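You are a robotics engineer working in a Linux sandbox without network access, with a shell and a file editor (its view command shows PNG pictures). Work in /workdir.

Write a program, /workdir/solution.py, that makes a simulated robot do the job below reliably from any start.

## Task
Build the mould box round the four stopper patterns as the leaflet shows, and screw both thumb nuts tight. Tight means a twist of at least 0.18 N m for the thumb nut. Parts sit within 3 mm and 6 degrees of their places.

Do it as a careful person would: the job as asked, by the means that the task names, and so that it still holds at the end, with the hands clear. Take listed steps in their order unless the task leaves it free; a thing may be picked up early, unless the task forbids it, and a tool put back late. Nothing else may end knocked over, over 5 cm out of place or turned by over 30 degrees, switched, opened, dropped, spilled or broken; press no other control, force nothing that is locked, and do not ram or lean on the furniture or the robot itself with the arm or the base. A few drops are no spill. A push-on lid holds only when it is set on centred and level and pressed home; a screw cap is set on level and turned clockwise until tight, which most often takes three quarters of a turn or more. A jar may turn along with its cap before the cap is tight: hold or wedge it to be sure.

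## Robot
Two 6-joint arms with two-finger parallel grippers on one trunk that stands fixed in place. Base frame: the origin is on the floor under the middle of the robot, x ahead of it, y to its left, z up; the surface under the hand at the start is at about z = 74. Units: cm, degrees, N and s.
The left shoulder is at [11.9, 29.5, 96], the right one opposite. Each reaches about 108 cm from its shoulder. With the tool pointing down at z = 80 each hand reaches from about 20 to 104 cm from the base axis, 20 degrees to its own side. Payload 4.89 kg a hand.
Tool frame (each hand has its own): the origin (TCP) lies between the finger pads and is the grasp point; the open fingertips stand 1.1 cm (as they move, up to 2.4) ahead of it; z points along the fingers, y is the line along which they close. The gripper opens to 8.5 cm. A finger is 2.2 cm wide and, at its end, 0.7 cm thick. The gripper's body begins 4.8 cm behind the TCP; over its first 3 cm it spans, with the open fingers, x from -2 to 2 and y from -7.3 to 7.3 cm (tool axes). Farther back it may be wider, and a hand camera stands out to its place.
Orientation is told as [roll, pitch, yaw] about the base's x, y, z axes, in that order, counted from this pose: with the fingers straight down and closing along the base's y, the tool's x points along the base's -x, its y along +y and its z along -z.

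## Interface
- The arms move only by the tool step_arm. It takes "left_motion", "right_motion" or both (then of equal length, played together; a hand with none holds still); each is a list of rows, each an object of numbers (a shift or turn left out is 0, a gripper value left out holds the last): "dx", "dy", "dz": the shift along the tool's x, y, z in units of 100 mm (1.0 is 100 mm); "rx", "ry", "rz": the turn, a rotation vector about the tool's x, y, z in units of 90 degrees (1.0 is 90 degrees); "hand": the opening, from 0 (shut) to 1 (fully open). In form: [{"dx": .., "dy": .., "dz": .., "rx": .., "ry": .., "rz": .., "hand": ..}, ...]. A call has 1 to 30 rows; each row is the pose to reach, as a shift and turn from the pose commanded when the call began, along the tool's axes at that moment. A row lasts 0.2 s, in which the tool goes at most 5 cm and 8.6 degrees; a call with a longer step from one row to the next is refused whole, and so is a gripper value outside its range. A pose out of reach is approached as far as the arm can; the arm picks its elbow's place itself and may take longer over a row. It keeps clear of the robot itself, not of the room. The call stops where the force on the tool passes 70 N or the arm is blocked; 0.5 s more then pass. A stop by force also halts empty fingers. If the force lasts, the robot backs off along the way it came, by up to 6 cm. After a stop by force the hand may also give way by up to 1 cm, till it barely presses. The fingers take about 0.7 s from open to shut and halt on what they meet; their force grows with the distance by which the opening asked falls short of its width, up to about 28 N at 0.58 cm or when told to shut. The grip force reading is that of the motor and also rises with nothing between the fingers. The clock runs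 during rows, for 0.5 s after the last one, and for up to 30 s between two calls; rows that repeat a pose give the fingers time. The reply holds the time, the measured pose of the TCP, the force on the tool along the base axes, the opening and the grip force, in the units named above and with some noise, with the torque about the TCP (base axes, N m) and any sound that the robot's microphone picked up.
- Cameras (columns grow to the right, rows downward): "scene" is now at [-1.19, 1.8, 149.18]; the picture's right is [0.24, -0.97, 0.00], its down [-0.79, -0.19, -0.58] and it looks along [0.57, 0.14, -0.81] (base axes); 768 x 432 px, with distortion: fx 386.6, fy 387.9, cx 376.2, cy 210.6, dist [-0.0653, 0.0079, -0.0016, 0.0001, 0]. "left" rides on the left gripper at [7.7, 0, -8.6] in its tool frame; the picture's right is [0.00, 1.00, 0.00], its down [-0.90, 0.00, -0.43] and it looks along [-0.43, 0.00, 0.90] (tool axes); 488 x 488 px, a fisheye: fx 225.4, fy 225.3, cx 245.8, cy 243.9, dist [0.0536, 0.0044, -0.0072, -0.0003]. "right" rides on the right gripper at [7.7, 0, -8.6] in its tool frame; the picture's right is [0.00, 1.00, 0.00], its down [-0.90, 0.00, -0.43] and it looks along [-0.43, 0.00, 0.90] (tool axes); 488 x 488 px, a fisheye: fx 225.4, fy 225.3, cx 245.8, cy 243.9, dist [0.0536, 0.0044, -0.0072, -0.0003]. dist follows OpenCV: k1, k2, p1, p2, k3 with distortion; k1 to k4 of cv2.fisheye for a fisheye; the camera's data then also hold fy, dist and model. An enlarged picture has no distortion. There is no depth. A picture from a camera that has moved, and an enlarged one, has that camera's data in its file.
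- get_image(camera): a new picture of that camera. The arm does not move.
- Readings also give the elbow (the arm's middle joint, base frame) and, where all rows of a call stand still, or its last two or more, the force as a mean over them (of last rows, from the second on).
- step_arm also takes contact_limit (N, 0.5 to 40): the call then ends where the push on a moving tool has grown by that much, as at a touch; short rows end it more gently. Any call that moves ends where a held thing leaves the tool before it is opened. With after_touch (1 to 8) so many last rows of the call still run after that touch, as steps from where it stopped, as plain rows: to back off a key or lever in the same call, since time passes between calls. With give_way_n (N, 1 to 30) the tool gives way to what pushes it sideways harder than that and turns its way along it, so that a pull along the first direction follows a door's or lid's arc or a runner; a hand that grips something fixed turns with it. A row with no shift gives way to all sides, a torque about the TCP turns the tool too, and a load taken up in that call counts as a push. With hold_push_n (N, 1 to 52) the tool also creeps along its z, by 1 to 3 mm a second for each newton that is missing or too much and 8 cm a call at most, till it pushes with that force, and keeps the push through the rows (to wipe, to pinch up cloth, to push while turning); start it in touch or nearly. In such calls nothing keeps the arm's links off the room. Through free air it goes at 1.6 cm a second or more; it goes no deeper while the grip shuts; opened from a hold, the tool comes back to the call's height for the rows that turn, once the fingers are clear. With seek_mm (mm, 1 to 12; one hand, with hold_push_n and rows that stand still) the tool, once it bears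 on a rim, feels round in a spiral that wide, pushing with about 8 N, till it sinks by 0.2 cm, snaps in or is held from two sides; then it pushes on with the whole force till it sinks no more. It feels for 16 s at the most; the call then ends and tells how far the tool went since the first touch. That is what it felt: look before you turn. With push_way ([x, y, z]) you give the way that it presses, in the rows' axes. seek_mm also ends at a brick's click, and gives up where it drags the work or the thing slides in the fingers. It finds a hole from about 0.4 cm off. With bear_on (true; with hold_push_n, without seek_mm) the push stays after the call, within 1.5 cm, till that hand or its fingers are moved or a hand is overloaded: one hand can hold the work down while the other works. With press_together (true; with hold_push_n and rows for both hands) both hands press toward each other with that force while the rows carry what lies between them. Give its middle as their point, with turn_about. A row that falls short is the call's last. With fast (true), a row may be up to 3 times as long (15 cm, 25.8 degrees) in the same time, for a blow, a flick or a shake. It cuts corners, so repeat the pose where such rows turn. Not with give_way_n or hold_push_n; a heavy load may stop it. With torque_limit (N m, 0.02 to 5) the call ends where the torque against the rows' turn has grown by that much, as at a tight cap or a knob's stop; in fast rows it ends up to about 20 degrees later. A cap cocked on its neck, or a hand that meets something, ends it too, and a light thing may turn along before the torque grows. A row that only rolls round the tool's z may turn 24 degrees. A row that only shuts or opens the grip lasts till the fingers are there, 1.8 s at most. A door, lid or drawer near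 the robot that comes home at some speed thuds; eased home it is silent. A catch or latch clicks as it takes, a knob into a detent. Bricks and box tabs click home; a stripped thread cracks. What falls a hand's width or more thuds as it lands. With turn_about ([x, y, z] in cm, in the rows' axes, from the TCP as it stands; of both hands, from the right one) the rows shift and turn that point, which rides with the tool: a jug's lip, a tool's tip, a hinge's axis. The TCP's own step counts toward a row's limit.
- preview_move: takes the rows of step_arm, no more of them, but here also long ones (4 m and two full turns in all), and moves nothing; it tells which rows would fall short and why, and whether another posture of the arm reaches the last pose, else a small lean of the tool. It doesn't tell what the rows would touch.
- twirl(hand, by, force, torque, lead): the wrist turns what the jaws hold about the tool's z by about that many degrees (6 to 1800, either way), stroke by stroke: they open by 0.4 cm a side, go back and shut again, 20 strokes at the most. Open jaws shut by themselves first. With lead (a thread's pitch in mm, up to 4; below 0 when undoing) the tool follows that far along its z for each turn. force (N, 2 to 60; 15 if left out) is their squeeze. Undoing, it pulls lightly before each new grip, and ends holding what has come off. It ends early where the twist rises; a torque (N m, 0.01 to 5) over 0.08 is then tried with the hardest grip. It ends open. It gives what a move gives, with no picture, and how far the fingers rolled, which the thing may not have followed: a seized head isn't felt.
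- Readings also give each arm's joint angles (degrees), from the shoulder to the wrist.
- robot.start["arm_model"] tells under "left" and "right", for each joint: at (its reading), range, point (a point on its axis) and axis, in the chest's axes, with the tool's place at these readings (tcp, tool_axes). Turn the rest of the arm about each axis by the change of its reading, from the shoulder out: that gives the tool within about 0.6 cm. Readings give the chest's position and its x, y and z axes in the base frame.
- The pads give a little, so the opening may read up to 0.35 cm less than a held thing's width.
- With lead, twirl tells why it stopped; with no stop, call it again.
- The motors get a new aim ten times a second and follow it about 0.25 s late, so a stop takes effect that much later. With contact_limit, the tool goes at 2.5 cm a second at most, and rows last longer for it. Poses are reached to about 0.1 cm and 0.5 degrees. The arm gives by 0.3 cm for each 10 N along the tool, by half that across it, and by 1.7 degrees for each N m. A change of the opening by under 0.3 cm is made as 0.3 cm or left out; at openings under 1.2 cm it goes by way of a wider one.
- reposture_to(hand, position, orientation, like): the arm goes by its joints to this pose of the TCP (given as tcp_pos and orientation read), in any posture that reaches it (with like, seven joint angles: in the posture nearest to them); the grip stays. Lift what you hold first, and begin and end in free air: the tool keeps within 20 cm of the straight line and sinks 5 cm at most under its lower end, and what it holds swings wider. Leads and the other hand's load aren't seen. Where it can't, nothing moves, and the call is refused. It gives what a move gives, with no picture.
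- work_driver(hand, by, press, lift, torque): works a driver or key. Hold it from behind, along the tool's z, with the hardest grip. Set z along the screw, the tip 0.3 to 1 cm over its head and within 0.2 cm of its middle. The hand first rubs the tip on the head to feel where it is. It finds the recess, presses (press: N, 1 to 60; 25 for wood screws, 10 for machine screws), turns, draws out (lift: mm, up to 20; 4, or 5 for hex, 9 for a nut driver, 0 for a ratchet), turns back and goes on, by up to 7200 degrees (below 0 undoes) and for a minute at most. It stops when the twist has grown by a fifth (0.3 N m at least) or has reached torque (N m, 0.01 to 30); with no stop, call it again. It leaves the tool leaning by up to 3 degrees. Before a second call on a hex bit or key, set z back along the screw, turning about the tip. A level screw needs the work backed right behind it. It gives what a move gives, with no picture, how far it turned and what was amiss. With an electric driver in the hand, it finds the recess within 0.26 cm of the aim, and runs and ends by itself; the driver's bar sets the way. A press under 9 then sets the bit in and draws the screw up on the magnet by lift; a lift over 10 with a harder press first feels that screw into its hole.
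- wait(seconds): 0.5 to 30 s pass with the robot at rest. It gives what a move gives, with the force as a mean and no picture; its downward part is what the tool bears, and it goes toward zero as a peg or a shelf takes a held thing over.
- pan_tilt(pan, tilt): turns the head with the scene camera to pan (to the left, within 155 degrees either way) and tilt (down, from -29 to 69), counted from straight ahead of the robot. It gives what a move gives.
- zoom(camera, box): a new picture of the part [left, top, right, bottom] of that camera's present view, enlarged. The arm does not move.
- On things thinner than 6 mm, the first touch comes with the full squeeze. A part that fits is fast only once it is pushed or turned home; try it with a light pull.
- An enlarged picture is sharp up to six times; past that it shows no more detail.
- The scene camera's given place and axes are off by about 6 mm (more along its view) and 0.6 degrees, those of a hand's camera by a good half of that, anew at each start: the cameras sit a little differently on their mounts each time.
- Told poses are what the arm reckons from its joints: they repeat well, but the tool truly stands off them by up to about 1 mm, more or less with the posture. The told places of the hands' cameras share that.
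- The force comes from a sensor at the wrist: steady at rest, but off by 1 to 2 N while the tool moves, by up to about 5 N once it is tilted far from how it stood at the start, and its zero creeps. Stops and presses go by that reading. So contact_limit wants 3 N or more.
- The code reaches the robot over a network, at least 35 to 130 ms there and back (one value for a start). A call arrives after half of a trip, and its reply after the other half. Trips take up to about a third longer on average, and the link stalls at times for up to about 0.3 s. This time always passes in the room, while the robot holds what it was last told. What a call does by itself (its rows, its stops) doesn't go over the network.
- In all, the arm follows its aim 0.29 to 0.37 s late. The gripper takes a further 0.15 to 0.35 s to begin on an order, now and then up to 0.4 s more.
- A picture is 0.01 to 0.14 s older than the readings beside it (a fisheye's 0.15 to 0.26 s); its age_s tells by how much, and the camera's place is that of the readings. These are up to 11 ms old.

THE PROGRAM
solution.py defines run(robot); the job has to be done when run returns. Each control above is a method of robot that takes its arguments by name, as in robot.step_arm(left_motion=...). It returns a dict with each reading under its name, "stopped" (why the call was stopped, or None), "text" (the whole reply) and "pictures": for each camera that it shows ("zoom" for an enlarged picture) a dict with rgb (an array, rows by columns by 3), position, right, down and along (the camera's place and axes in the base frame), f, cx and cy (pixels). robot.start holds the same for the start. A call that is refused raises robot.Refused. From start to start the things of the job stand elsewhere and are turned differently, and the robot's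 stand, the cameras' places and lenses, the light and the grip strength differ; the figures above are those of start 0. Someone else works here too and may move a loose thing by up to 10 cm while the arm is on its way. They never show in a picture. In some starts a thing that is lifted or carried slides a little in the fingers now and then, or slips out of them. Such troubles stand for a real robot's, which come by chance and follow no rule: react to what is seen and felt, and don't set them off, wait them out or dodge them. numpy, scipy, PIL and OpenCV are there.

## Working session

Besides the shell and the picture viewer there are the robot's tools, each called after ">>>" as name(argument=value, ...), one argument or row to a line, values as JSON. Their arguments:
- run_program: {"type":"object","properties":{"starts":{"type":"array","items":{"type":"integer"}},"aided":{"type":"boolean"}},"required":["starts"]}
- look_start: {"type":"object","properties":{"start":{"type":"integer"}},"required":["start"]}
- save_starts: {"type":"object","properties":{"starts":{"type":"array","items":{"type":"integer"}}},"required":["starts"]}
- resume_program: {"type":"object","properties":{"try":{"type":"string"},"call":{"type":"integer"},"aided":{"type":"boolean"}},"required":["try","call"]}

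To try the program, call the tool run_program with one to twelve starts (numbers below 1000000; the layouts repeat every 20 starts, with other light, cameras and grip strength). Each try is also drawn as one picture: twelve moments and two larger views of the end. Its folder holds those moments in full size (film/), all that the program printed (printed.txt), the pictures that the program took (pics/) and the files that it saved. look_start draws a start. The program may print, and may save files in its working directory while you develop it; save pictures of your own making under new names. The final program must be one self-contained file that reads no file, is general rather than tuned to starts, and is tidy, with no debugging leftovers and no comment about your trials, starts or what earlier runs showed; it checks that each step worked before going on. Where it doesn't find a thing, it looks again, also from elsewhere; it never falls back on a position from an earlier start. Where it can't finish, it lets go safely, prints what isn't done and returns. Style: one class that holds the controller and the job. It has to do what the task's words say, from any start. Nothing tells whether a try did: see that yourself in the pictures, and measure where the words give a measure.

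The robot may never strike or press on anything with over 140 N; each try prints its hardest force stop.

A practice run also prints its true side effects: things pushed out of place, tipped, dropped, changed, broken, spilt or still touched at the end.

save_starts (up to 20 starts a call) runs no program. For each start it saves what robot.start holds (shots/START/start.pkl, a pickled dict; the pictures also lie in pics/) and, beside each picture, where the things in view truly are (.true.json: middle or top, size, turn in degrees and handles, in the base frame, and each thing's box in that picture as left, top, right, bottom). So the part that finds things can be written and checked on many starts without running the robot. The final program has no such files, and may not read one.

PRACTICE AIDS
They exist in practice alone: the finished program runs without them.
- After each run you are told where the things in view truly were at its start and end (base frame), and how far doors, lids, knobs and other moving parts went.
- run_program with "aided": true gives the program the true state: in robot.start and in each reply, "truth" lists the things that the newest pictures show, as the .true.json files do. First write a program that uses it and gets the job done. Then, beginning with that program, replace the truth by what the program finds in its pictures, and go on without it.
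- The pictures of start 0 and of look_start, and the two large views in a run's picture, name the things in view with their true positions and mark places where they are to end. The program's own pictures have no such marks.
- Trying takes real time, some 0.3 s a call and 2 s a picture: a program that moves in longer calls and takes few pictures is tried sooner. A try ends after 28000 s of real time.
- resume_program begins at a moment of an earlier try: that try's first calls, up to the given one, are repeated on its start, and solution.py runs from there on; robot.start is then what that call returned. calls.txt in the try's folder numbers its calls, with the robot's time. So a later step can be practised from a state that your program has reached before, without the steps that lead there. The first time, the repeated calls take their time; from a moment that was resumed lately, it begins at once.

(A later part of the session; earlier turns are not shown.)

View /workdir/view/b.png

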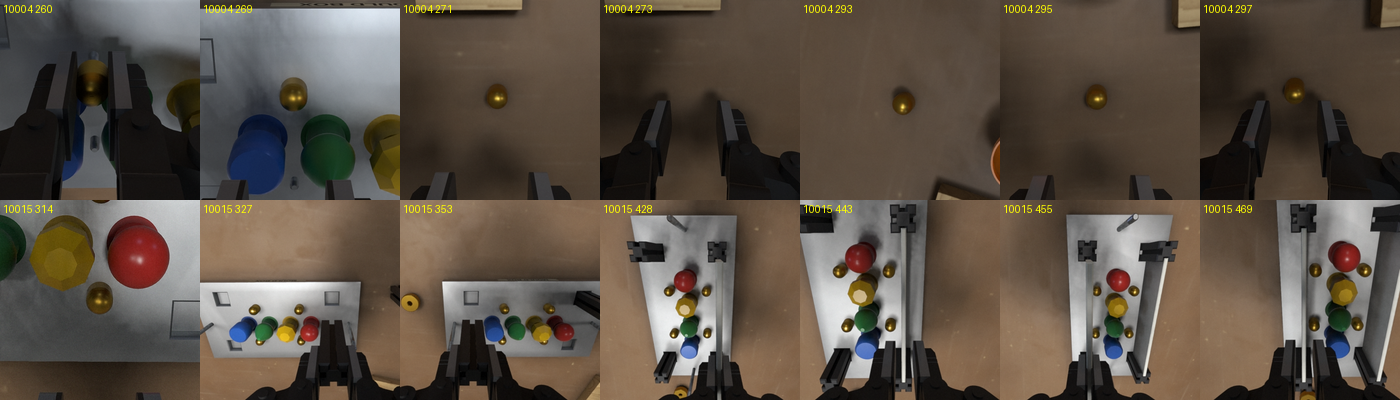

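View /workdir/view/c.png

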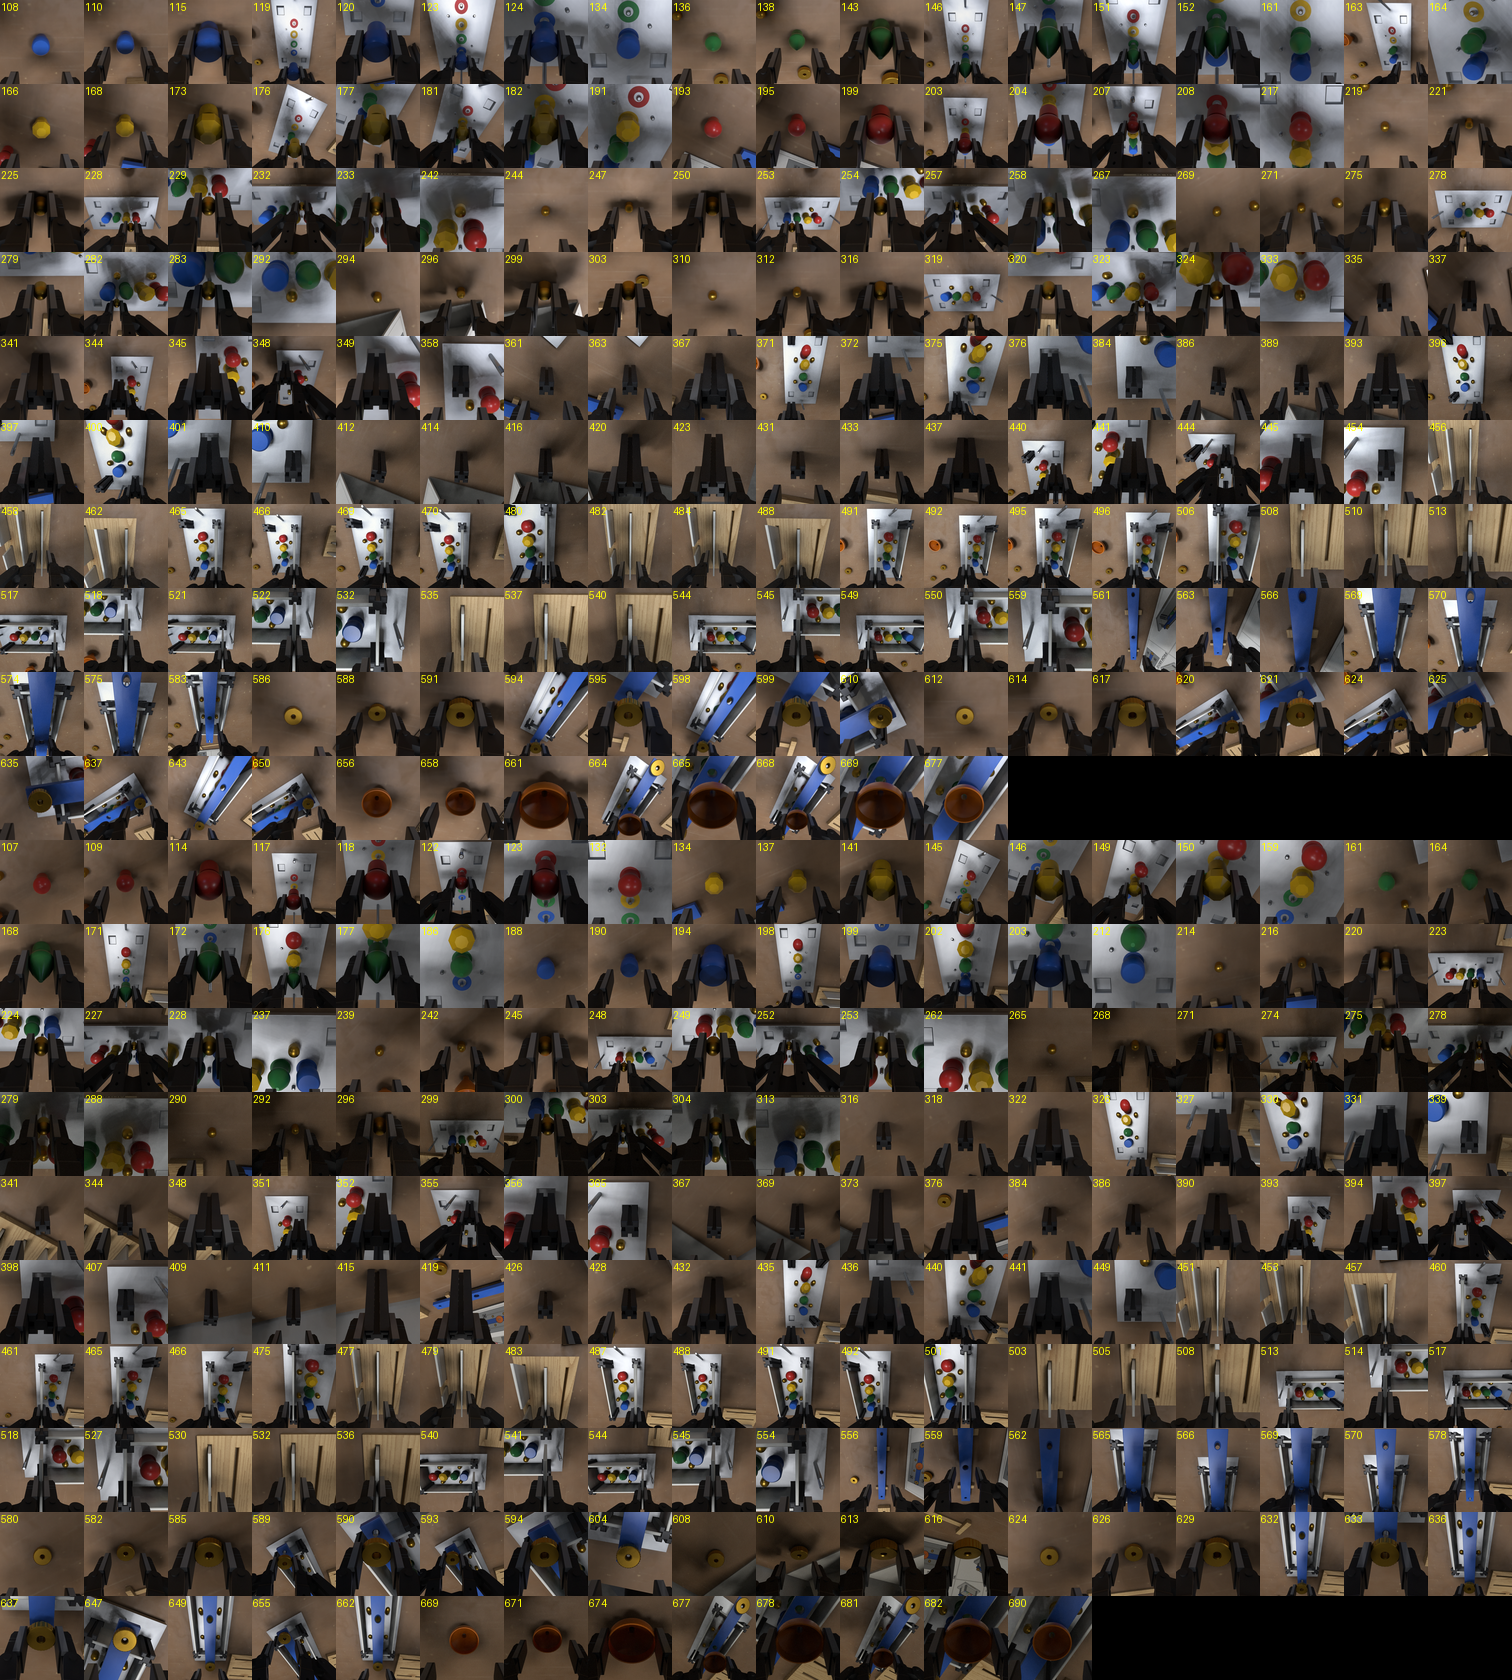

